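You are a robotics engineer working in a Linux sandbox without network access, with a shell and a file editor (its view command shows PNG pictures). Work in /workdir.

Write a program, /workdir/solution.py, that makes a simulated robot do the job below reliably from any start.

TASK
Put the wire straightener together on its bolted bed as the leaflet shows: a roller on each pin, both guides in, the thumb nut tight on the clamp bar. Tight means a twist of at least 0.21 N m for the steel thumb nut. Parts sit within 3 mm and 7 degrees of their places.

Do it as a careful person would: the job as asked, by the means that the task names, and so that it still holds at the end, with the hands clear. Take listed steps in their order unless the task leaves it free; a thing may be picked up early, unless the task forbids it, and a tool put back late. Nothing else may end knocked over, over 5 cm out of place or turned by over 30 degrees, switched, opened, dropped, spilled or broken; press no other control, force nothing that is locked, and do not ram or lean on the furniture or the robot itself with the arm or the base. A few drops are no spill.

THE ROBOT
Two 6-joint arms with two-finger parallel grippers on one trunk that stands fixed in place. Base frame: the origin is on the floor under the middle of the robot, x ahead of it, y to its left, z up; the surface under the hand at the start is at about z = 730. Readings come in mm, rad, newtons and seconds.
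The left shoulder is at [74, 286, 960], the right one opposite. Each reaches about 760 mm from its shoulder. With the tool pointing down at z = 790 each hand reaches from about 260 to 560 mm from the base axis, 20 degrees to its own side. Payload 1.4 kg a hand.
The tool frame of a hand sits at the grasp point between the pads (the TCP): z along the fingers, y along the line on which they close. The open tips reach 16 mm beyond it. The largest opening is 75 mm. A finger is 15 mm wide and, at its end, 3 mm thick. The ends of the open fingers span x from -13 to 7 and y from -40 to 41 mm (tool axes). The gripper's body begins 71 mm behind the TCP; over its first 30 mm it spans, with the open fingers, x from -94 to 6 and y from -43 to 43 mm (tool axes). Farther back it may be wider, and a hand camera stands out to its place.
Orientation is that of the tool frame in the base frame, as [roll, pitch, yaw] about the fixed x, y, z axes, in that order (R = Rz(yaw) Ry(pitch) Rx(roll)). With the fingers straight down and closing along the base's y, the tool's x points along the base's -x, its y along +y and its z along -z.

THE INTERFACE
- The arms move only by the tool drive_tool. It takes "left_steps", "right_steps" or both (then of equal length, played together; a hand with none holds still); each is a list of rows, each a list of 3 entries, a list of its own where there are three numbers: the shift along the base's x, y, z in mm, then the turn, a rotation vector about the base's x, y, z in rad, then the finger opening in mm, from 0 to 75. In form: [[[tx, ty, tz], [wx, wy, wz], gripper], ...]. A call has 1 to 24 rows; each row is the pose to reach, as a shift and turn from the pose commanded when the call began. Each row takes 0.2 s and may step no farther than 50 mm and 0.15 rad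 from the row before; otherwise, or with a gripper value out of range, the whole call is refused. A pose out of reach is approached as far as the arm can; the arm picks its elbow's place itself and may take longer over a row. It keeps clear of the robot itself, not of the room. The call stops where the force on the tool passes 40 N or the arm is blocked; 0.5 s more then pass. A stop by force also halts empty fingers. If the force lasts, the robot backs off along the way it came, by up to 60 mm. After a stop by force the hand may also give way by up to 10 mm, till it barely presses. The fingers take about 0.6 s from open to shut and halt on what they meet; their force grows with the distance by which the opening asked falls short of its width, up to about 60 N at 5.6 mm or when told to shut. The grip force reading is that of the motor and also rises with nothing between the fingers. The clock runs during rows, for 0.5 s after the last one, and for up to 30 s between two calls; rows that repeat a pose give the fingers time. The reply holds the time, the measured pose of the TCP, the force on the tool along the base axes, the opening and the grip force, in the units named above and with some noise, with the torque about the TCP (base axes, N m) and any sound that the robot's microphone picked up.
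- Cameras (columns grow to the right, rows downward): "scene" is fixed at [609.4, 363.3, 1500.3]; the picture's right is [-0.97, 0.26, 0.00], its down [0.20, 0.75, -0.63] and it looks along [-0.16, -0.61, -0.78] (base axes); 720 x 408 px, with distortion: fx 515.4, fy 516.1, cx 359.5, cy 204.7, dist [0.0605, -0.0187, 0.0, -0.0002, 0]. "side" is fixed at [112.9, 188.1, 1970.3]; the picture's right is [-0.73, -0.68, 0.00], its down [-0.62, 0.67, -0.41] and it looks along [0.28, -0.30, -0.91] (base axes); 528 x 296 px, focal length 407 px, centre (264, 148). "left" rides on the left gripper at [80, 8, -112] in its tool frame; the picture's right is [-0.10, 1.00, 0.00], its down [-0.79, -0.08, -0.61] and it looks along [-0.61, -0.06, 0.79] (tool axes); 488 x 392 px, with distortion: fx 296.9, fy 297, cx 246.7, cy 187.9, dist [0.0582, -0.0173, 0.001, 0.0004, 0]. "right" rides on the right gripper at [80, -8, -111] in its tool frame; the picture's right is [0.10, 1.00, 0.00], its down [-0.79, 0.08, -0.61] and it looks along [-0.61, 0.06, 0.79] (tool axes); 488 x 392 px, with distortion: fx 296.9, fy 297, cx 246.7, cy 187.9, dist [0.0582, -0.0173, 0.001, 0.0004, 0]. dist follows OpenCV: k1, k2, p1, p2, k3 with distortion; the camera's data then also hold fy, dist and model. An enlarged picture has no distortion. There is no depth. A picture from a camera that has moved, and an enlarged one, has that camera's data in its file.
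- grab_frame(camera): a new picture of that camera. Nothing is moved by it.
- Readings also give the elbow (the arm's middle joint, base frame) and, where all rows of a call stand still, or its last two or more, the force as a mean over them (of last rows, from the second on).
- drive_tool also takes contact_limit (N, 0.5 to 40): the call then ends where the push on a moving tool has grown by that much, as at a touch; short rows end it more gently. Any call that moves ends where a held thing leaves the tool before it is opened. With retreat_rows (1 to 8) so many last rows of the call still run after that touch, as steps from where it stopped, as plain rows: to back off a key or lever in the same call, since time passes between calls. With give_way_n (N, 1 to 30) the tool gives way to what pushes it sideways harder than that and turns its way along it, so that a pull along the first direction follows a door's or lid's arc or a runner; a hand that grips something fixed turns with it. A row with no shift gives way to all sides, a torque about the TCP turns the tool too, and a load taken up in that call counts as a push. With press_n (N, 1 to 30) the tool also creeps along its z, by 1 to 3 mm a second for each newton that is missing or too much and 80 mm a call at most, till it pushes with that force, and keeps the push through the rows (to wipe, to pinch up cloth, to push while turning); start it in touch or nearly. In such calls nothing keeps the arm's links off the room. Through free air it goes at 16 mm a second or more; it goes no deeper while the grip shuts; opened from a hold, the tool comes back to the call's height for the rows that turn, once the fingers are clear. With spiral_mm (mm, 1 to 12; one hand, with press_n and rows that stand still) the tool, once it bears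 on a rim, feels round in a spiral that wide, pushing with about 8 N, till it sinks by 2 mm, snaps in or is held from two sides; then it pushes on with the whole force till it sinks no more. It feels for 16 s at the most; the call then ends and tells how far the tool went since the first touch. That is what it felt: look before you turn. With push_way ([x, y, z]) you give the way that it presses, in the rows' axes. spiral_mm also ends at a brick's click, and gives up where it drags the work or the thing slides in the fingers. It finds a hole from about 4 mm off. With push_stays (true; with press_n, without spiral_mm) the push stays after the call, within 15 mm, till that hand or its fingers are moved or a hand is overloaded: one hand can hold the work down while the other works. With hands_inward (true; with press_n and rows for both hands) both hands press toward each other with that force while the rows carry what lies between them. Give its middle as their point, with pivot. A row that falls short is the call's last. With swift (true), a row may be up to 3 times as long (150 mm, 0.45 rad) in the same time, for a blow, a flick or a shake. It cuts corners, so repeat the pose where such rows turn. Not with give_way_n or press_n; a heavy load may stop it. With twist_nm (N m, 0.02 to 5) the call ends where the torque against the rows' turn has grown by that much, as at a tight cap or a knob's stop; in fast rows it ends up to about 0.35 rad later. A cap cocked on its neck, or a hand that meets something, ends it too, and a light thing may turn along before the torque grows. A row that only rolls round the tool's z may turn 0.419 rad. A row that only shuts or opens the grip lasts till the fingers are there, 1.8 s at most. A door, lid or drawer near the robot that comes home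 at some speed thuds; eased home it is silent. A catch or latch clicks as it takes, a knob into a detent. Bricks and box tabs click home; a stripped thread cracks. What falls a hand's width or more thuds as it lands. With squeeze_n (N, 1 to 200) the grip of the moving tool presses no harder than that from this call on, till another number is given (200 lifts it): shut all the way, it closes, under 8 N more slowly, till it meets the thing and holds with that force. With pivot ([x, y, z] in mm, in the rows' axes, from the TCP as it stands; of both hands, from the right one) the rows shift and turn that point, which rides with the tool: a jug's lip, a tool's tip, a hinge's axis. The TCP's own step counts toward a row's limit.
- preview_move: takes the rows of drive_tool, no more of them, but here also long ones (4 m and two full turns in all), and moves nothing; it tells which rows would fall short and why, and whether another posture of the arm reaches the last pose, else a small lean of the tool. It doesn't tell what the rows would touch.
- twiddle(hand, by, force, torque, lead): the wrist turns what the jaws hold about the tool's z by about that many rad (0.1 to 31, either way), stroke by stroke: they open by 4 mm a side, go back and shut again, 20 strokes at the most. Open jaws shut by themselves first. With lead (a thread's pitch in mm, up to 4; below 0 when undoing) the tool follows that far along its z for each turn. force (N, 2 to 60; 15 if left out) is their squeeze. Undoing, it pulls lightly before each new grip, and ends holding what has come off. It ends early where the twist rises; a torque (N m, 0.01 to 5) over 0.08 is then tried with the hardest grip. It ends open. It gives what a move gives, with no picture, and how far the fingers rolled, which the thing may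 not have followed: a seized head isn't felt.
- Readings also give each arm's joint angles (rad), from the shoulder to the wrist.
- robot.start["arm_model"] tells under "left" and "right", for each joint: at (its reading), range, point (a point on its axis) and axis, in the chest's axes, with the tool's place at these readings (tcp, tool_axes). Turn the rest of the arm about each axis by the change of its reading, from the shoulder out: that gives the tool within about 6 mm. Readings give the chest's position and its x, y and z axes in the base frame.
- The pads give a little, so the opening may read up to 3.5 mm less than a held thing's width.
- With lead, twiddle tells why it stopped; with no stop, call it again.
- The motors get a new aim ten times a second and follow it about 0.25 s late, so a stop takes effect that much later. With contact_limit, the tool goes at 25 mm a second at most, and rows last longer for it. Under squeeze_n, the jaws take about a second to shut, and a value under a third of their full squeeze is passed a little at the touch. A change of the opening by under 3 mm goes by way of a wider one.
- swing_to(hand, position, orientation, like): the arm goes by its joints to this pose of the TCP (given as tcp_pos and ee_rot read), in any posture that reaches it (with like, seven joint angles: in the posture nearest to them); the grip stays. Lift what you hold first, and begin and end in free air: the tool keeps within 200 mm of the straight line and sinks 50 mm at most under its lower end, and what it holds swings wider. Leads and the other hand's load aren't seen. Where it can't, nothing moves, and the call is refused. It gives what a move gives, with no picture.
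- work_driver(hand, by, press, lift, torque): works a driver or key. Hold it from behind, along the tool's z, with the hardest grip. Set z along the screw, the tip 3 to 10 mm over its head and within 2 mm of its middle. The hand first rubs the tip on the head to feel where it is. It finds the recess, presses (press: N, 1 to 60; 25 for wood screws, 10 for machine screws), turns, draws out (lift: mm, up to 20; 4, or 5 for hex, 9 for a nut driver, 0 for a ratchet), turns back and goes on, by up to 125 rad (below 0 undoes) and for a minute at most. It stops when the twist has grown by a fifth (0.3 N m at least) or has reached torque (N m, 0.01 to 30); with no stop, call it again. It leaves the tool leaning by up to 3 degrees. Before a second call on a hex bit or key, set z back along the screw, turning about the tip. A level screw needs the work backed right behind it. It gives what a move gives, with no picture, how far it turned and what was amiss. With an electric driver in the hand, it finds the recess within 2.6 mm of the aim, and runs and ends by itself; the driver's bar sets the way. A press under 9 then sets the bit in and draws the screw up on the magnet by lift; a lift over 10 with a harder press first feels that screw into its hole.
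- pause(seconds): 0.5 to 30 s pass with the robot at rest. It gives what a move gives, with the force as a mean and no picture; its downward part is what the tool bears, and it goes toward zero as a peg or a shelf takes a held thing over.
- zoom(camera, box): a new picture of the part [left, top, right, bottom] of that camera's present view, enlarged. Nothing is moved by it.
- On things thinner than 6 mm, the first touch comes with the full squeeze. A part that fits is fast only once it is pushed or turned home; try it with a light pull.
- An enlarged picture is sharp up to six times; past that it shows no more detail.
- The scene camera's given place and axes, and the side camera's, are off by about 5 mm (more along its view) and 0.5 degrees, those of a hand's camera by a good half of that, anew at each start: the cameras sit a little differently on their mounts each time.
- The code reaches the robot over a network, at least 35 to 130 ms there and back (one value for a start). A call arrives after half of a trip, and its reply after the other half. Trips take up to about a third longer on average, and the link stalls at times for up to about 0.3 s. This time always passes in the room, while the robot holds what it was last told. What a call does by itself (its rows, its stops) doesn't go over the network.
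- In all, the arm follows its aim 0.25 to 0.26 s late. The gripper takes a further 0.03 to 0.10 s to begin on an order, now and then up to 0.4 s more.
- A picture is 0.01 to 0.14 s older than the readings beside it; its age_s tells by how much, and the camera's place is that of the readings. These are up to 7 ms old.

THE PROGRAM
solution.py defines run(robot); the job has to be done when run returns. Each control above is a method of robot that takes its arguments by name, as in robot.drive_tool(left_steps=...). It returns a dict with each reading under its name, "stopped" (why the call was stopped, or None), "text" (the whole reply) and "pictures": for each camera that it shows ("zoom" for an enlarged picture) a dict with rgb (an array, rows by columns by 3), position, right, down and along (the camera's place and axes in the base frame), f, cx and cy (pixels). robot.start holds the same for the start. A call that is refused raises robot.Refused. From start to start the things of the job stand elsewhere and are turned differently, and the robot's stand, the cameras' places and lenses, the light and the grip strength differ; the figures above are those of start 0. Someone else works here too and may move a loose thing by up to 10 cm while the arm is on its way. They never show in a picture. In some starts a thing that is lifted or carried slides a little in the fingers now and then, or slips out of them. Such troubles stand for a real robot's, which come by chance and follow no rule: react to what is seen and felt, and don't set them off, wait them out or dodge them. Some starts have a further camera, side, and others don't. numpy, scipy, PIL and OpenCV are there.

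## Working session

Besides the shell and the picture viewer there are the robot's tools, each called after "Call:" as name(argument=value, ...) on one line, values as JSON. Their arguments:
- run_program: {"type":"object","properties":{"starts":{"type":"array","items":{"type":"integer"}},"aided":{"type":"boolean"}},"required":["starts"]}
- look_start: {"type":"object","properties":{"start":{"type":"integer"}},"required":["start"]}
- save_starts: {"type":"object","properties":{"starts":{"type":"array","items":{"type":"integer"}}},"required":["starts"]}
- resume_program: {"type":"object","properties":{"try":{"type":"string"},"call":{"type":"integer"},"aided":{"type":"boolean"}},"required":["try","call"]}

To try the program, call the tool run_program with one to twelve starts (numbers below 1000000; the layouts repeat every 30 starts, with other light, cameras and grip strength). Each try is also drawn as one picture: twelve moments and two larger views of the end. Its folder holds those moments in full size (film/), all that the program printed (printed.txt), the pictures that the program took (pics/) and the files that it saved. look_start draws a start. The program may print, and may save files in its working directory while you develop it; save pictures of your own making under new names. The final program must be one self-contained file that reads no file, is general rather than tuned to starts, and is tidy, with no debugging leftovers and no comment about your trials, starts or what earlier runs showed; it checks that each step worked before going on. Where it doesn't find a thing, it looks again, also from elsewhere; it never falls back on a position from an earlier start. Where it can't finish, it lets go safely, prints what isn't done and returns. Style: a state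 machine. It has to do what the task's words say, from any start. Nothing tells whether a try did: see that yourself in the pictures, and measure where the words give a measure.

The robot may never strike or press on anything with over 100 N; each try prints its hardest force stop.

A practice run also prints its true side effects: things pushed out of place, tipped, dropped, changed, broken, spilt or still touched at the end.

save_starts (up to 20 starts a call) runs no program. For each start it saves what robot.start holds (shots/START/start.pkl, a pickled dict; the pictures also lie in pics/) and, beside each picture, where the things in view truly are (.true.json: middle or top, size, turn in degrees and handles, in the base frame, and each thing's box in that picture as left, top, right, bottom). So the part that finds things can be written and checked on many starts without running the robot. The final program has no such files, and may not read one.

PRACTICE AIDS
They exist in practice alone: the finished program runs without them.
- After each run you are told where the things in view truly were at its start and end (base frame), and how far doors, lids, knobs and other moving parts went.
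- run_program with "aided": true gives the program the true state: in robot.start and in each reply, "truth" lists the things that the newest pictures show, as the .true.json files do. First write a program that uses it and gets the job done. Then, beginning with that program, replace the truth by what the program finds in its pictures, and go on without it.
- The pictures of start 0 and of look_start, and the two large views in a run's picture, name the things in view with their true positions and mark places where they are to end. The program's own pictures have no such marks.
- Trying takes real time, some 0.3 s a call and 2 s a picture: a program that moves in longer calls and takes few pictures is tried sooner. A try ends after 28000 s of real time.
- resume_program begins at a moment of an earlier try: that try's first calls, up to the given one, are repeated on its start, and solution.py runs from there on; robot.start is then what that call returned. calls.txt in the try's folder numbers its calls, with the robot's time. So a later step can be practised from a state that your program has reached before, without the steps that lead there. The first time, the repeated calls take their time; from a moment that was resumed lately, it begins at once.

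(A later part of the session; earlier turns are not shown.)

```bash
cd /workdir; sed -n 360,700p src/p7_*.py; cat src/debug.py
```

```text
        plans = [best_plan(pick_choices([arm], thing, self.obstacles(thing)), thing, seat, self.obstacles(thing))
                 for thing in things for arm in self.arms]
        if not any(plan.arm for plan in plans):
            self.setbacks[seat] += 1
            plans = [stopover_plan(pick_choices(self.arms, thing, self.obstacles(thing), rough=True),
                                   self.arms, thing, seat, self.obstacles(thing), self.room)
                     for thing in things]
        if not any(plan.arm for plan in plans) or self.setbacks[seat] > MOST_SETBACKS:
            raise Setback(f"no {seat.kind.name} can be brought to its place")
        self.plan = min(plans, key=lambda plan: plan.cost + 0.7 * (plan.arm is not self.plan.arm))
        return State.APPROACH

    # ---- the states: taking a part

    def approach(self):
        """Brings the hand over the part and finds the part with the hand's camera."""
        arm, thing = self.plan.arm, self.plan.thing
        self.take_turn(arm)
        arm.opening = self.plan.width + PICK_ROOM
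        tool = thing.pose @ self.plan.grip
        back = (CARRY_HEIGHT - apply(tool, FINGERTIP)[:, 2].min()) / -tool[2, 2]
        arm.travel(tool @ shift(0, 0, -back), self.room)
        before = thing.pose
        self.sight_thing(arm, thing, 14)
        change = between(before, thing.pose)
        if norm(change[:2]) > 8 or norm(change[3:]) > 12 * DEG:
            self.setbacks[self.next_seat] += 0.3
            thing.pose = shift(0, 0, -change[2]) @ thing.pose
            return State.CHOOSE
        return State.GRASP

    def grasp(self):
        """Looks again from just above the part, takes it and lifts it."""
        arm, thing, grip = self.plan.arm, self.plan.thing, self.plan.grip
        bite = thing.corners[:, 2].max() - apply(thing.pose @ grip, FINGERTIP)[:, 2].min()
        arm.glide(shift(0, 0, bite + 6) @ thing.pose @ grip, 20)
        self.sight_thing(arm, thing, 5)
        tool = thing.pose @ grip
        arm.settle(shift(0, 0, bite + 2) @ tool, apply(tool, PINCH), 1.8)
        arm.settle(tool, apply(tool, PINCH), 1.3, 8, 2)
        self.hold = inv(arm.tool) @ thing.pose
        self.hold = shift(0, -self.hold[1, 3], 0) @ self.hold
        arm.set_fingers(0, squeeze_n=60)
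        if not self.holding(arm):
            raise Setback(f"the fingers missed the {thing.kind.name}")
        self.loose.remove(thing)
        arm.load = apply(self.hold, thing.kind.corners)
        if thing.kind is PIN:
            arm.glide(shift(0, 0, 18) @ tool, 5, 0, False)
        arm.glide(arm.clear(tool, self.room), 20, 0)
        return State.CARRY

    def carry(self):
        """Takes the part over its seat or its stopover."""
        arm, seat = self.plan.arm, self.plan.seat
        if not self.holding(arm):
            raise Setback(f"the {seat.kind.name} slipped out")
        if seat.kind is NUT and seat in self.seats:
            self.plan.goal = self.plan.goal @ about(Z, self.sweep(arm, self.plan.goal, self.plan.grip)[1])
        arm.travel(self.goal_tool(0), self.room)
        if seat not in self.seats:
            return State.SET_DOWN
        self.sight_bed(arm)
        self.probe = Search((0.7, 6) if seat.kind is BLOCK else (1.2, 1.2))
        return State.INSERT

    def set_down(self):
        """Sets the part down on the table, to take it again with another grip."""
        arm, thing = self.plan.arm, self.plan.thing
        self.sight_hold(arm)
        if self.hold_changed():
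            return self.replan(self.next_seat)
        arm.glide(self.goal_tool(-8), 20)
        arm.trace([self.goal_tool(-8), self.goal_tool(3)])
        thing.pose = self.plan.seat.pose
        self.loose.append(thing)
        self.let_go(arm, self.plan.width + RELEASE_ROOM, thing.kind.bite + 6)
        return State.CHOOSE if self.setbacks[self.next_seat] <= MOST_SETBACKS else State.FINISH

    # ---- the states: fitting a part

    def insert(self):
        """Lines the part up above its seat and tries whether it goes in."""
        arm, seat = self.plan.arm, self.plan.seat
        self.sight_hold(arm)
        if self.hold_changed():
            arm.glide(arm.clear(arm.tool, self.room), 20)
            return self.replan(seat)
        arm.glide(self.goal_tool(-13), 12)
        view = self.sight_bed(arm)
        if seat.host:
            self.sight_host(view, seat)
        if arm.links_for(self.goal_tool(0))[1] > LONGEST_SPAN:
            raise Setback(f"the {seat.kind.name}'s place is out of this hand's reach")
        aim = self.probe.aim
        arm.glide(self.goal_tool(-8, aim), 4)
        arm.glide(self.goal_tool(-3, aim), 4)
        arm.trace([self.goal_tool(-3, aim), self.goal_tool(7.5, aim)])
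        depth, landing = self.sight_depth(arm)
        if depth > 2.5:
            return {BLOCK: State.LOWER_BLOCK, BAR: State.LOWER_BAR, NUT: State.THREAD}.get(seat.kind, State.LOWER)
        self.probe.missed(landing)
        arm.glide(self.goal_tool(-14, aim), 8)
        if self.probe.misses >= MOST_MISSES:
            raise Setback(f"the {seat.kind.name} does not go in")
        return State.INSERT

    def lower(self):
        """Takes a pin, a roller or a guide on down."""
        arm = self.plan.arm
        aside = self.eased_aside(arm)
        arm.trace([self.goal_tool(7, aside), self.goal_tool(self.plan.seat.depth + 2.5, aside)], 3)
        return State.RELEASE

    def lower_block(self):
        """Dips one end of the block between the end guides and draws it against its guide, so that
        the other end clears the other guide when the fingers open."""
        arm, mouth = self.plan.arm, self.plan.seat.mouth
        level = self.goal_tool(0, (self.eased_aside(arm)[0], 0))
        ways = np.array([[motion(np.r_[end * out - Z * depth, np.cross(Z, end) * dip * DEG],
                                 mouth + end * BLOCK.size[0] / 2) @ level
                          for out, depth, dip in ((0, 7, 0), (-3.5, 8, 3), (-3.5, 15, 7), (10, 15, 7))]
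                         for end in (Y, -Y)])
        costs = effort(arm, shift(0, 0, 5) @ ways[:, -2], arm.gap, self.obstacles())
        arm.trace(ways[costs.argmin()])
        return State.RELEASE

    def lower_bar(self):
        """Takes the bar down the stud, and turns it a little where it comes to rest on a lug."""
        arm = self.plan.arm
        aside, stud = self.eased_aside(arm), self.plan.seat.mouth

        def turned(angle, depth):
            return motion(np.r_[0, 0, 0, Z * angle * DEG], stud) @ self.goal_tool(depth, aside)

        last = turned(0, 7)
        for angle in (0, 2.5, -2.5, 5, -5):
            arm.trace([last, turned(angle, 17), turned(angle, 26.5)], 3)
            last = turned(angle, 26.5)
            if self.sight_depth(arm)[0] > 21.3:
                arm.trace([last, turned(0, 27.5)])
                return State.RELEASE
        raise Setback("the clamp bar does not go between the lugs")

    def thread(self):
        """Starts the nut on the stud's thread."""
        arm = self.plan.arm
        grip = inv(self.hold)
        pose = self.goal_tool(8.5, self.eased_aside(arm)) @ self.hold
        arm.trace([arm.tool, pose @ grip])
        self.swing(arm, pose, grip, 0, self.sweep(arm, pose, grip)[0], shut=True)
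        return State.RELEASE

    def release(self):
        """Lets go of the part in its seat and draws the hand back."""
        seat, thing = self.plan.seat, self.plan.thing
        if not self.holding(self.plan.arm):
            raise Setback(f"the {seat.kind.name} slipped out")
        seat.thing, thing.pose = thing, seat.place
        self.let_go(self.plan.arm, self.plan.width + RELEASE_ROOM, seat.kind.bite + 4)
        return State.CHECK

    def check(self):
        """Looks whether the part sits in its place."""
        arm, seat, thing = self.plan.arm, self.plan.seat, self.plan.seat.thing
        found = self.examine(arm, seat)
        off = between(seat.place, found.pose)
        if seated(seat, found):
            if seat.kind is NUT:
                thing.pose = shift(STUD, found.pose[2, 3])
            return State.CHOOSE
        if found.support > 0.4 and seat.kind is BLOCK and abs(off[0]) < 1.5 and off[2] < 6 \
                and self.setbacks[seat] < MOST_SETBACKS:
            self.setbacks[seat] += 0.5
            thing.pose = found.pose
            return State.SHOVE
        seat.thing = None
        self.fallen.add(seat.kind)
        if found.support < 0.5:
            raise Setback(f"the {seat.kind.name} is not in its place")
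        self.setbacks[seat] += 1
        thing.pose = found.pose
        self.loose.append(thing)
        return State.CHOOSE

    def shove(self):
        """Slides the block off the end guide on which one of its ends has come to rest."""
        arm, seat, thing = self.plan.arm, self.plan.seat, self.plan.seat.thing
        downhill = Y * np.sign(thing.pose[1, 2])
        level = Thing(BLOCK, seat.at_depth(seat.depth))
        choices = pick_choices([arm], level, self.obstacles(thing))
        for choice in choices:
            choice.costs += (level.pose @ choice.grips)[:, :3, 3] @ downhill / 8
        plan = best_plan(choices, thing, seat, self.obstacles(thing))
        if not plan.arm:
            raise Setback("the slide block rests on an end guide")
        tool = shift(0, 0, -3) @ level.pose @ plan.grip
        arm.opening = plan.width + RELEASE_ROOM
        arm.travel(tool, self.room)
        arm.glide(shift(0, 0, 13) @ tool)
        self.sight_bed(arm)
        arm.glide(shift(0, 0, 7) @ tool, 4)
        arm.trace([shift(0, 0, 7) @ tool, tool])
        arm.set_fingers(0, squeeze_n=20)
        arm.trace([tool, shift(downhill * (abs(thing.at[1]) + 12)) @ tool])
        thing.pose = seat.place
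        self.let_go(arm, plan.width + RELEASE_ROOM, 10)
        return State.CHECK

    # ---- the states: the thumb nut

    def sweep(self, arm, pose, grip):
        """The least and the most that the nut can be turned from a pose with one grip on it."""
        turns = np.arange(-140, 141, 5) * DEG
        solids = self.obstacles(next(seat.thing for seat in self.seats if seat.kind is NUT))
        cost = effort(arm, pose @ about(Z, turns) @ grip, NUT_OPENING + 3, solids, 8)
        blocked, best = np.r_[-1, np.flatnonzero(cost > 7), len(turns)], cost.argmin()
        if cost[best] > 7:
            return 0.0, 0.0
        return turns[blocked[blocked < best].max() + 1], turns[blocked[blocked > best].min() - 1]

    def swing(self, arm, pose, grip, start, end, shut):
        """Takes the hand round the stud from one turn to another; if shut, down the thread too.
        Gives the twist with which the nut bears against that."""
        turns = start + (end - start) * eased(rows_needed(np.r_[0, 0, 0, 0, 0, end - start], 1, 0.14))
        arm.follow([shift(0, 0, shut * THREAD_PITCH * (turn - start) / (2 * np.pi))
                    @ pose @ about(Z, turn) @ grip for turn in turns], 2 if shut else 1, not shut)
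        force = self.room.base[:3, :3] @ arm.reply[arm.side + "_wrist_force"]
        return arm.reply[arm.side + "_moment"][2] + np.cross(arm.tool[:3, 3] - pose[:3, 3], force)[2] / 1000

    def widest_sweep(self, seat):
        """The arm and the grip that turn the nut the farthest in a stroke, and that stroke."""
        found = []
        tools = next(grips(Thing(NUT, seat.pose)))[1][:len(TILTS)]
        for arm, tool, tilt in ((arm, *pair) for arm in self.arms for pair in zip(tools, TILTS)):
            grip = about(Z, np.arctan2(*(seat.mouth - arm.shoulder[:3, 3])[1::-1])) @ inv(seat.pose) @ tool
            low, high = self.sweep(arm, seat.pose, grip)
            found.append((high - low - 2 * abs(tilt) + 30 * DEG * (arm is self.plan.arm), arm, grip, low, high))
        return max(found, key=lambda sweep: sweep[0] if sweep[4] > sweep[3] else -np.inf)[1:]

    def tighten(self):
        """Runs the nut down stroke by stroke, and at the end by short steps until it is tight."""
        seat = self.next_seat
        nut = seat.thing
        arm, grip, low, high = self.widest_sweep(seat)
        self.plan = Plan(0, arm, NUT.size[0], grip, seat.pose, nut, seat)
        self.take_turn(arm)
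        arm.opening = NUT_OPENING
        arm.travel(nut.pose @ about(Z, high) @ grip, self.room)
        arm.glide(shift(0, 0, 16) @ nut.pose @ about(Z, high) @ grip)
        self.sight_bed(arm)
        arm.glide(nut.pose @ about(Z, high) @ grip)
        drop, twists = THREAD_PITCH * (high - low) / (2 * np.pi), [0.08]
        for stroke in range(int(14 / max(drop, 0.1))):
            if stroke % 3 == 0 or nut.at[2] < seat.pose[2, 3] + 1.5:
                self.sight_nut(arm, nut)
            left = nut.at[2] - seat.pose[2, 3]
            arm.set_fingers(0, squeeze_n=50)
            if not self.holding(arm):
                raise Setback("the fingers missed the thumb nut")
            turns = np.linspace(high, low, 2 + int((high - low) / (28 * DEG)) * (left < drop + 0.7))
            for start, end in zip(turns, turns[1:]):
                twists.append(self.swing(arm, nut.pose, grip, start, end, shut=True))
                nut.pose = shift(0, 0, THREAD_PITCH * (end - start) / (2 * np.pi)) @ nut.pose
                if twists[-1] - np.median(twists) > NUT_TWIST and left < drop + 1:
                    self.tight = True
                    self.let_go(arm, NUT_OPENING, NUT.bite + 4)
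                    return State.CHOOSE
            arm.set_fingers(NUT_OPENING)
            self.swing(arm, nut.pose, grip, low, high, shut=False)
        raise Setback("the thumb nut does not get tight")

    def sight_nut(self, arm, nut):
        """Measures how far down the stud the nut is."""
        self.sight_bed(arm)
        view = self.hand_view(arm, nut.corners + 3 * Z).behind(self.solids(nut))
        found = fit(view, NUT.shape, nut.pose, spread(1.5, 2, 1, 1), (8, 5, 3, 2, 1.4, 1))
        if found.support > 0.5:
            nut.pose = shift(STUD, found.pose[2, 3])

    # ---- the states: ending

    def inspect(self):
        """Looks over the finished straightener; its topmost parts vouch for those beneath."""
        arm = self.plan.arm
        self.overlook(arm, RAIL_TOP * Z, 0)
        for seat in self.seats:
            if seat.kind in (ROLLER, GUIDE) and not seated(seat, self.examine(arm, seat)):
                self.plan = Plan(arm=arm, thing=seat.thing, seat=seat)
                return State.CHECK
        return State.FINISH

    def recover(self):
        """Gets the hand clear after a setback: with its part to a stopover, or else empty."""
        arm, setbacks = self.plan.arm, self.setbacks[self.next_seat]
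        if setbacks > MOST_SETBACKS + 4 or setbacks > MOST_SETBACKS and not (arm and len(arm.load)):
            return State.FINISH
        if self.room is None:
            return State.LOCATE
        if min(len(each.sightings) for each in self.arms) < 3:
            return State.CALIBRATE
        if arm and len(arm.load) and self.holding(arm):
            arm.glide(arm.clear(arm.tool, self.room), 12)
            return self.replan(None)
        if arm and not arm.parked:
            if len(arm.load):
                self.fallen.add(self.plan.thing.kind)
                self.plan.thing.pose = arm.tool @ self.hold
            self.let_go(arm, arm.opening or arm.gap + RELEASE_ROOM, 10)
        return State.SURVEY

    def finish(self):
        """Tells what is not done, and takes the hands clear."""
        for seat in self.seats:
            if not seat.thing:
                print(f"Not done: a {seat.kind.name} is not in its place.")
        if not self.tight:
            print("Not done: the thumb nut is not tight.")
        for arm in self.arms if self.room else ():
            if not arm.parked:
                self.let_go(arm, arm.opening or arm.gap + RELEASE_ROOM, 10)
                self.park(arm)
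        return State.DONE


def seated(seat, found):
    """Whether a fit has a part in its seat. The nut may still be up on its thread."""
    off = between(seat.place, found.pose)
    height = 9.5 if seat.kind is NUT else 2.6
    return (found.support > 0.42 and found.shown > 0.3 and norm(off[:2]) < 2.8
            and -2.8 < off[2] < height and norm(off[3:5]) < 2.5 * DEG)


def run(robot):
    Job(robot).work()


# ---- dev only
import os, pickle, time, traceback
np.set_printoptions(precision=1, suppress=True, linewidth=200)
_L = open('log.txt', 'w', buffering=1); _REC = []; _S = dict(n=0, t=0, truth=[], job=None, pic=None)
_print = print
def log(*a): _print(f"{_S['n']:4d} {_S['t']:6.1f}", *a, file=_L)
def _tw(t): return f"[{t[0]:.1f} {t[1]:.1f} {t[2]:.1f} | {t[3]/DEG:.1f} {t[4]/DEG:.1f} {t[5]/DEG:.1f}]"
def _pp(T): return f"({T[0,3]:.1f} {T[1,3]:.1f} {T[2,3]:.1f} yaw {yaw_of(T)/DEG:.0f} lean {np.arccos(min(1,abs(T[2,2])))/DEG:.1f})"
class _Robot:
    def __init__(s, r): s._r = r; s.start = r.start; s.Refused = r.Refused
    def __getattr__(s, name):
        def call(**k):
            r = getattr(s._r, name)(**k); _S['n'] += 1; _S['t'] = r.get('time_s', _S['t'])
            if r.get('truth'): _S['truth'] = r['truth']
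            if r.get('pictures'): _S['pic'] = _S['n'] + 1
            if r.get('stopped'): log('  STOPPED', r['stopped'])
            for l in r['text'].split('\n'):
                if any(w in l.lower() for w in ('reach', 'would meet', 'sound', 'heard', 'thud', 'click', 'crack', 'felt', 'fell')): log('  TEXT', l[:300])
            _S['text'] = r['text']
            return r
        return call
def _slim(v):
    v = copy.copy(v); v.soft = None; v.rgb = None; return v.__dict__ | dict(screens=[(s.corners, s.planes) for s in v.screens])
def _name(shape): return next((k for k, v in globals().items() if getattr(v, 'shape', None) is shape), 'BED' if shape is BED else 'other')
_depth = [0]
def _wrapfit():
    global fit, locate, find_camera
    f0, l0, c0 = fit, locate, find_camera
    def fit(view, shape, guess, doubt, *a, **k):
        r = f0(view, shape, guess, doubt, *a, **k)
        if not _depth[0] and _S['job'] and _S['state'] != 'survey':
            log('  fit', _name(shape), f'pic {_S["pic"]} sup {r.support:.2f} shown {r.shown:.2f}', _tw(between(guess, r.pose)), 'sd', _tw(np.minimum(r.doubt, 99)))
            _REC.append(dict(pic=_S['pic'], view=_slim(view), shape=_name(shape), guess=guess, pose=r.pose, doubt=doubt, args=(a, k), support=r.support))
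        return r
    def locate(view, kind, poses, *a, **k):
        _depth[0] += 1; r = l0(view, kind, poses, *a, **k); _depth[0] -= 1
        if _S['state'] != 'survey':
            log('  locate', kind.name, f'pic {_S["pic"]} score {r.score:.2f}', _tw(between(poses[len(poses) // 2], r.pose)), _pp(r.pose))
            _REC.append(dict(pic=_S['pic'], view=_slim(view), shape=_name(kind.shape), guess=poses[len(poses) // 2], pose=r.pose, support=r.score))
        return r
    def find_camera(view, doubt, wide=False):
        before = view.pose; _depth[0] += 1; r = c0(view, doubt, wide); _depth[0] -= 1
        log('  camera', f'pic {_S["pic"]} wide {wide} sup {r.support:.2f} shown {r.shown:.2f}', _tw(twist_of(inv(r.pose), apply(before, (0, 0, 135)))), 'sd', _tw(np.minimum(r.doubt, 99)))
        _REC.append(dict(pic=_S['pic'], view=_slim(view), shape='BED', guess=np.eye(4), pose=np.eye(4), before=before, support=r.support))
        return r
_wrapfit()
def _wrapmove(name):
    f0 = getattr(Arm, name)
    def f(self, goal, *a, **k):
        r = f0(self, goal, *a, **k)
        if name == 'travel': goal = self.clear(goal, *a, **k)
        log('  ' + name, self.side[0], _pp(goal), 'miss', _tw(twist_of(self.tool @ inv(goal), apply(goal, PINCH))), 'F', np.array(self.reply[self.side + '_wrist_force']), 'gap', self.gap)
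        return r
    setattr(Arm, name, f)
for _n in ('travel', 'glide'): _wrapmove(_n)
def _wrapfingers():
    f0 = Arm.set_fingers
    def f(self, opening, **k):
        t = self.tool; r = f0(self, opening, **k)
        log('  fingers', opening, '->', self.gap, self.reply[self.side + '_grasp_force'], 'N, hand moved', _tw(between(t, self.tool))); return r
    Arm.set_fingers = f
_wrapfingers()
def _true(job, kinds=None):
    out = []
    for t in _S['truth']:
        if kinds is None or kinds.split()[-1] in t['name']:
            out.append(f"{t['name'].split()[-1]} {apply(job.room.base, t['centre'])} yaw {t['yaw'] + yaw_of(job.room.base) / DEG:.0f} tilt {t['tilt']}")
    return out
def _truth(job, name, at=None):
    near = [t for t in _S['truth'] if name.split()[-1] in t['name']]
    near = sorted(near, key=lambda t: norm(apply(job.room.base, t['centre'])[:2] - (job.plan.arm.tool[:2, 3] if at is None else at)))[:1]
    return [f"truth {apply(job.room.base, t['centre'])} yaw {t['yaw'] + yaw_of(job.room.base) / DEG:.0f} tilt {t['tilt']}" for t in near]
def _wrapjob():
    d0, s0, w0, h0 = Job.sight_depth, Job.sight_seat, Job.swing, Job.sight_hold
    def sight_depth(self, arm):
        r = d0(self, arm); k = self.plan.seat.kind; P = arm.tool @ self.hold
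        log('  DEPTH', k.name.split()[-1], f'try {self.probe.misses} aim', self.probe.aim, f'seen {r[0]:.1f}', r[1], f'kin {self.plan.seat.rim + k.size[2] / 2 - P[2, 3]:.1f}', *_truth(self, k.name)); return r
    def sight_seat(self, view, seat):
        _depth[0] += 1; r = s0(self, view, seat); _depth[0] -= 1
        log('  SEAT', seat.kind.name.split()[-1], f'pic {_S["pic"]} sup {r.support:.2f} shown {r.shown:.2f}', _tw(between(seat.place, r.pose)), f'ev {r.evidence:.0f}', seated(seat, r), *_truth(self, seat.kind.name, seat.place[:2, 3]))
        _REC.append(dict(pic=_S['pic'], view=_slim(view.behind(BED.solids + self.solids(seat.thing))), shape=_name(seat.kind.shape), guess=seat.place, pose=r.pose, support=r.support)); return r
    def swing(self, arm, pose, grip, a, b, shut):
        r = w0(self, arm, pose, grip, a, b, shut)
        if shut: log('  NUT', f'{a / DEG:.0f}..{b / DEG:.0f} z {pose[2, 3]:.1f} Mz {r:.2f}', _tw(twist_of(arm.tool @ inv(pose @ about(Z, b) @ grip), pose[:3, 3])), 'gap', arm.gap, *_truth(self, 'nut'))
        return r
    def sight_hold(self, arm):
        global fit
        f1, got, before = fit, [], self.hold
        def fit(view, *a, **k): r = f1(view, *a, **k); got.append((r, view)); return r
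        _depth[0] += 1
        try: h0(self, arm)
        finally: fit = f1; _depth[0] -= 1
        log('  HOLD', self.plan.thing.kind.name.split()[-1], f'pic {_S["pic"]} sups', ' '.join(f'{r.support:.2f}/{r.evidence:.0f}' for r, _ in got), 'change', _tw(between(before, self.hold)), 'now', _pp(arm.tool @ self.hold), *_truth(self, self.plan.thing.kind.name))
        _REC.append(dict(pic=_S['pic'], view=_slim(got[0][1]), shape=_name(self.plan.thing.kind.shape), guess=before, pose=self.hold, support=got[0][0].support, hold=True))
    Job.sight_depth, Job.sight_seat, Job.swing, Job.sight_hold = sight_depth, sight_seat, swing, sight_hold
_wrapjob()
def run(robot):
    robot = _Robot(robot); _S['state'] = 'survey'; t0 = time.process_time()
    job = _S['job'] = Job(robot)
    if 'prepare' in globals(): prepare(job)
    state = State.LOCATE
    try:
        while state is not State.DONE:
            _S['state'] = 'survey' if state in (State.LOCATE, State.SEARCH) else state.name.lower(); log(state.name, f'cpu {time.process_time() - t0:.0f}')
            plan = job.plan; new = job.step(state)
            if new is State.RECOVER: log('  SETBACK', _S.get('said'), *(_truth(job, plan.thing.kind.name) if plan.thing else []))
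            if state in (State.SURVEY, State.SEARCH): log('  loose', *[f'{t.kind.name.split()[-1][:3]}{"" if t.pose[2, 2] > .99 else "~"} {t.at[0]:.0f},{t.at[1]:.0f} {t.score:.2f};' for t in job.loose])
            if job.plan is not plan and job.plan.grip is not None:
                p = job.plan; log('  PLAN', p.thing.kind.name, p.arm.side, f'cost {p.cost:.1f} width {p.width:.0f} pick', _pp(p.thing.pose @ p.grip), 'place', _pp(p.goal @ p.grip), 'seat' if p.seat in job.seats else 'STOPOVER')
            if state in (State.APPROACH,) and _S['truth']: log('  ', *_truth(job, job.plan.thing.kind.name))
            if state is State.CALIBRATE: [log('  ERRORS', a.side, a.errors[:6] / DEG, a.errors[6:9]) for a in job.arms]
            if state is State.INSPECT: pickle.dump([(s.kind.name, s.place, s.thing and s.thing.pose) for s in job.seats], open('seats.pkl', 'wb'))
            state = new
    except Exception:
        log(traceback.format_exc()); print(traceback.format_exc()[-600:])
    pickle.dump(_REC, open('rec.pkl', 'wb')); log('END', f'cpu {time.process_time() - t0:.0f}')
def print(*a): _S['said'] = ' '.join(map(str, a)); _print(*a)
```

```bash
cd /workdir; cp -r src old/src_020; cat src/ed.py src/lib.py src/rec.py src/lg.sh; ls dev; cat dev/roller.py dev/plan.py dev/pecks.py
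```

```text
def sub(part, old, new):
    import glob
    path = glob.glob(f'/workdir/src/{part}*.py')[0]
    s = open(path).read(); assert s.count(old) == 1, (path, old[:60], s.count(old)); open(path, 'w').write(s.replace(old, new))
"""dev only: load all source parts into one namespace"""
import glob,pickle,json,time,sys,os
for _f in sorted(glob.glob('/workdir/src/p[0-9]*.py')): exec(compile(open(_f).read(),_f,'exec'))
np.set_printoptions(precision=2,suppress=True,linewidth=170)
def mosaic(ims,cols,out='/tmp/a.png',W=None):
    if W: ims=[cv2.resize(i,(W,int(i.shape[0]*W/i.shape[1])),interpolation=cv2.INTER_AREA if W<i.shape[1] else cv2.INTER_CUBIC) for i in ims]
    h=max(i.shape[0] for i in ims);w=max(i.shape[1] for i in ims)
    rows=(len(ims)+cols-1)//cols;M=np.zeros((rows*h,cols*w,3),'u1')
    for k,i in enumerate(ims): M[k//cols*h:k//cols*h+i.shape[0],k%cols*w:k%cols*w+i.shape[1]]=i
    cv2.imwrite(out,M)
def draw(view,items,k=1,flip=False,gamma=1,text=None):
    im=(255*(view.rgb[:,:,::-1]/255.)**gamma).astype('u1');im=cv2.resize(im,None,fx=k,fy=k,interpolation=cv2.INTER_CUBIC).copy()
    for j,(shape,pose) in enumerate(items):
        for p in view.outline(shape,pose)[1]:cv2.circle(im,tuple((((p+.5)*k-.5)*16).astype(int)),10,[(0,0,255),(255,255,0),(0,255,255),(255,0,255)][j%4],-1,cv2.LINE_AA,4)
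    if flip:im=im[::-1,::-1].copy()
    if text is not None:cv2.putText(im,str(text),(4,16),0,.5,(0,0,0),3);cv2.putText(im,str(text),(4,16),0,.5,(0,255,255),1)
    return im
def shot(s): return pickle.load(open(f'/workdir/shots/{s}/start.pkl','rb'))
def truth(s): return json.load(open(f'/workdir/shots/{s}/pics/000_scene.true.json'))['things']
SHOTS=list(range(20))+list(range(30,50))
def readpose(r,h): return pose_of(Rotation.from_euler('xyz',r[h+'_ee_rot']).as_matrix(),r[h+'_tcp_pos'])
def plot(series,cols=3,size=(420,300),out='/tmp/a.png'):
    ims=[]
    for title,groups in series:
        im=np.full((size[1],size[0],3),255,'u1');al=np.vstack([np.c_[x,y] for x,y in groups]);lo,hi=al.min(0),al.max(0)+1e-9
        P=lambda p:(int(10+(p[0]-lo[0])/(hi[0]-lo[0])*(size[0]-20)),int(size[1]-10-(p[1]-lo[1])/(hi[1]-lo[1])*(size[1]-30)))
        cv2.line(im,P((lo[0],0)),P((hi[0],0)),(200,200,200));cv2.line(im,P((0,lo[1])),P((0,hi[1])),(200,200,200))
        for g,(x,y) in enumerate(groups):
            for p in zip(x,y):cv2.circle(im,P(p),2,[(200,0,0),(0,0,220),(0,150,0),(0,140,200),(180,0,180),(0,0,0)][g%6],-1)
        cv2.putText(im,f'{title} x {lo[0]:.2f}..{hi[0]:.2f} y {lo[1]:.2f}..{hi[1]:.2f}',(4,14),0,.45,(0,0,0),1);ims.append(im)
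    mosaic(ims,cols,out)
import sys;sys.path.insert(0,'/workdir/src')
from lib import *
SH={k:v.shape for k,v in list(globals().items()) if isinstance(v,Kind)};SH['BED']=BED
def load(run):
    R=pickle.load(open(f'/workdir/runs/{run}/rec.pkl','rb'))
    return R
def picfile(run,pic):
    calls=[int(l.split()[0])+1 for l in open(f'/workdir/runs/{run}/calls.txt') if 'zoom' in l or 'grab' in l]
    files=sorted([f for f in glob.glob(f'/workdir/runs/{run}/pics/*.png') if '/000_' not in f],key=lambda f:int(os.path.basename(f).split('_')[0]))
    return files[calls.index(pic)]
def view_of(run,r):
    v=View.__new__(View);v.__dict__=dict(r['view']);v.screens=[Solid(*s) for s in v.screens]
    f=picfile(run,r['pic'])
    v.rgb=cv2.imread(f)[:,:,::-1].copy();v.soft=softened(v.rgb);return v
if __name__=='__main__':
    run=sys.argv[1];pics=list(map(int,sys.argv[2].split(',')));R=load(run);ims=[]
    k=float(sys.argv[3]) if len(sys.argv)>3 else 1
    for p in pics:
        rs=[r for r in R if r['pic']==p]
        v=view_of(run,rs[-1]);im=None
        im=draw(v,[],k,gamma=.8)
        for j,r in enumerate(rs):
            w=view_of(run,r)
            for q in w.outline(SH[r['shape']],r['pose'],250)[1]:cv2.circle(im,tuple((((q+.5)*k-.5)*16).astype(int)),12,[(0,0,255),(255,255,0),(0,255,255)][j%3],-1,cv2.LINE_AA,4)
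        im=im[::-1,::-1].copy();cv2.putText(im,str(p),(4,16),0,.5,(0,255,255),1);ims.append(im)
    mosaic(ims,int(sys.argv[4]) if len(sys.argv)>4 else 3)
#!/bin/bash
# brief log: lg.sh RUN [from] [to]
awk -v a=${2:-0} -v b=${3:-99999} '$1>=a && $1<=b' /workdir/runs/$1/log.txt | grep -E "PLAN|SETBACK|DEPTH|SEAT|STOPPED|TEXT|loose|locate|Error|line |END|SHOVE|SEARCH" | sed -E 's/ +/ /g' | cut -c1-${W:-170}
ba.pkl
base.py
beds.pkl
cal.pkl
cal7.py
e1.py
e2.py
e3.py
e4.py
e5.py
fit0.py
kin0.py
m1.py
m2.py
m3.py
m4.py
m5.py
m6.py
m7.py
m8.py
m9.py
models.py
pecks.py
plan.py
reach.py
roller.py
show.py
sight.pkl
sight.py
import sys,re;sys.path.insert(0,'/workdir/src')
from rec import *
def shape(r=16,c=.7,g=2.6,bore=5.3,top=True):
    s=Shape(1)
    for lo,hi in ((-7+c,-g),(g,7-c)): s.cylinder(0,0,lo,hi,r)
    s.solids=[Solid([(*p,z) for z,q in ((-7,r-c),(-7+c,r),(7-c,r),(7,r-c)) for p in polygon(q,24)])]
    for z in (-7,7):
        s.ring(0,0,z,bore)
        if top: s.ring(0,0,z,r-c,density=1)
    return s
held=[];seat=[]
for st in (0,2,4,5,12):
    run=f'020_start{st}';R=load(run);L=open(f'/workdir/runs/{run}/log.txt').read().split('\n')
    info={}
    for i,l in enumerate(L):
        m=re.search(r'HOLD roller pic (\d+)',l)
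        if m:
            for l2 in L[i+1:i+14]:
                if 'HOLD' in l2: break
                d=re.search(r'DEPTH roller.*seen (\S+) \[(.*?)\] kin.*truth \[(.*?)\]',l2)
                if d and abs(float(d[3].split()[2])-59)<.1: info[int(m[1])]=float(d[1])
    k=0
    for r in R:
        if r['shape']=='ROLLER' and r.get('hold') and r['pic'] in info:
            k+=1
            if k%9==1: held.append((st,r,view_of(run,r),info[r['pic']]))
        if r['shape']=='ROLLER' and not r.get('hold') and abs(r['guess'][2,3]-33)<.01 and r['support']>.6 and abs(r['pose'][2,3]-33)<3 and len(seat)<60:
            seat.append((st,r,view_of(run,r)))
seat=seat[::2]
print(len(held),len(seat))
def test(S,name):
    out=[]
    for st,r,v,seen in held:
        P=r['pose']
        for _ in range(3):
            f=fit(v,S,P,np.r_[2,.5,2,np.array([1,4,3])*DEG],(4,3,2,1.4,1,.7),pivot=PINCH);P=f.pose
        up=r['pose'][:3,2]*np.sign(-r['pose'][2,2])
        d=P[:3,3]-r['pose'][:3,3]
        out.append((st,seen-d@up,d[0],d[1],d[2],between(r['pose'],P)[4]/DEG,f.support))
    out=np.array(out);print(name,'held depth,dx,dy,dz,ry,sup',out[:,1:].mean(0),'sd',out[:,1:].std(0),[float(round(out[out[:,0]==st,1].mean(),1)) for st in sorted(set(out[:,0]))])
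    out=[]
    for st,r,v in seat:
        P=r['pose']
        for _ in range(2):
            f=fit(v,S,r['guess'],spread(5,5,0.1,2),(4,3,2,1.4,1,.7),start=P);P=f.pose
        d=f.pose[:3,3]-r['guess'][:3,3];ray=r['guess'][:3,3]-v.eye;ray/=norm(ray)
        side=np.cross(ray,Z);side/=norm(side);up=np.cross(side,ray)
        out.append((d@ray,d@up,d@side,f.support))
    out=np.array(out);print('    seat ray,up,side,sup',out.mean(0),'sd',out.std(0))
if __name__=='__main__':
    test(ROLLER.shape,'old')
    for c in (.5,.8):
        for g in (2.2,2.6,3.0): test(shape(c=c,g=g),f'c {c} g {g}')
import sys;sys.path.insert(0,'/workdir/src')
from lib import *
B=pickle.load(open('/workdir/dev/beds.pkl','rb'))
NM={'slide block':BLOCK,'grooved roller':ROLLER,'wire guide':GUIDE,'clamp bar':BAR,'steel thumb nut':NUT,'pin rack':RACK,'axle pin':PIN}
class R:pass
def world(s):
    M=(B[s]+B[s+30])/2;base=inv(shift(M[:2,3],730)@about(Z,yaw_of(M)));r=R();r.start=shot(s);r.Refused=KeyError
    job=Job(r);job.room=Room(-317,-429,base)
    for a in job.arms:a.shoulder=base@a.shoulder
    job.loose=[Thing(NM[t['name']],base@shift(t['centre'])@about(Z,t['yaw']*DEG)) for t in truth(s) if t['name'] in NM]
    job.tight=True
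    return job
tilt=lambda T:round(np.arctan2(-T[2,0],-T[2,2])/DEG)
def play(job,only=None):
    out=[]
    while job.next_seat:
        seat=job.next_seat
        if only and seat.kind not in only:
            t=next(t for t in job.loose if t.kind is seat.kind);job.loose.remove(t);seat.thing=t;t.pose=seat.pose;continue
        t0=time.time()
        try:job.choose()
        except Setback as e:out.append(f'FAIL {seat.kind.name}');t=next(t for t in job.loose if t.kind is seat.kind);job.loose.remove(t);seat.thing=t;t.pose=seat.pose;continue
        p=job.plan;n=seat.kind.name.split()[-1][:3]
        if p.seat is seat:
            out.append(f'{n}:{p.arm.side[0]}{tilt(p.thing.pose@p.grip)}>{tilt(p.goal@p.grip)}/{p.cost:.0f}');job.loose.remove(p.thing);seat.thing=p.thing;p.thing.pose=seat.pose
        else:
            out.append(f'[{n} {p.arm.side[0]} w{p.width:.0f} {tilt(p.thing.pose@p.grip)}>{tilt(p.goal@p.grip)} {p.thing.at[0]:.0f},{p.thing.at[1]:.0f}->{p.goal[0,3]:.0f},{p.goal[1,3]:.0f}{"" if upright(p.seat.pose) else "~"} /{p.cost:.0f} {time.time()-t0:.0f}s]');p.thing.pose=p.seat.pose
    return out
if __name__=='__main__':
  for s in map(int,sys.argv[1].split(',')):
    job=world(s);print(s,*play(job,(BLOCK,BAR,NUT,GUIDE)),end=' ')
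    seat=job.seats[2];job.plan=Plan();keep=job.seats;job.seats=keep[:3];arm,g,lo,hi=job.widest_sweep(seat);print('sweep',arm.side[0],tilt(g),round((hi-lo)/DEG),flush=True)
import sys,re,glob;sys.path.insert(0,'/workdir/src')
from lib import *
rows=collections.defaultdict(list)
for f in sorted(sum([glob.glob(f'/workdir/runs/{p}_start*/log.txt') for p in sys.argv[1].split(',')],[])):
    yaw=0;L=open(f).read().split('\n')
    for i,l in enumerate(L):
        m=re.search(r'glide . \(\S+ \S+ \S+ yaw (\S+) lean',l)
        if m: yaw=float(m[1])
        m=re.search(r'DEPTH (\w+) try (\d+) aim \[(.*?)\] seen (\S+) \[(.*?)\] kin (\S+)',l)
        if m and float(m[4])<15:
            xy=np.array(m[5].split(),float);a=(yaw-180)*DEG
            loc=np.array([[np.cos(a),np.sin(a)],[-np.sin(a),np.cos(a)]])@xy
            rows[m[1]].append((int(m[2]),float(m[4]),*(xy if m[1]=='block' else loc),float(m[6])))
S=[]
for k,r in rows.items():
    r=np.array(r);ok=r[:,1]>2.5
    print(k,'pecks',len(r),'in',ok.sum(),'first-try',(ok&(r[:,0]==0)).sum(),'/',(r[:,0]==0).sum(),'max try',r[:,0].max(),'in xy',r[ok,2:4].mean(0),r[ok,2:4].std(0),'depth in',np.sort(r[ok,1])[:6],'miss depth',np.quantile(r[~ok,1],[0,.1,.5,.9,1]) if (~ok).any() else '')
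    S.append((k,[(r[~ok,2],r[~ok,3]),(r[ok,2],r[ok,3])]))
plot(S)
```

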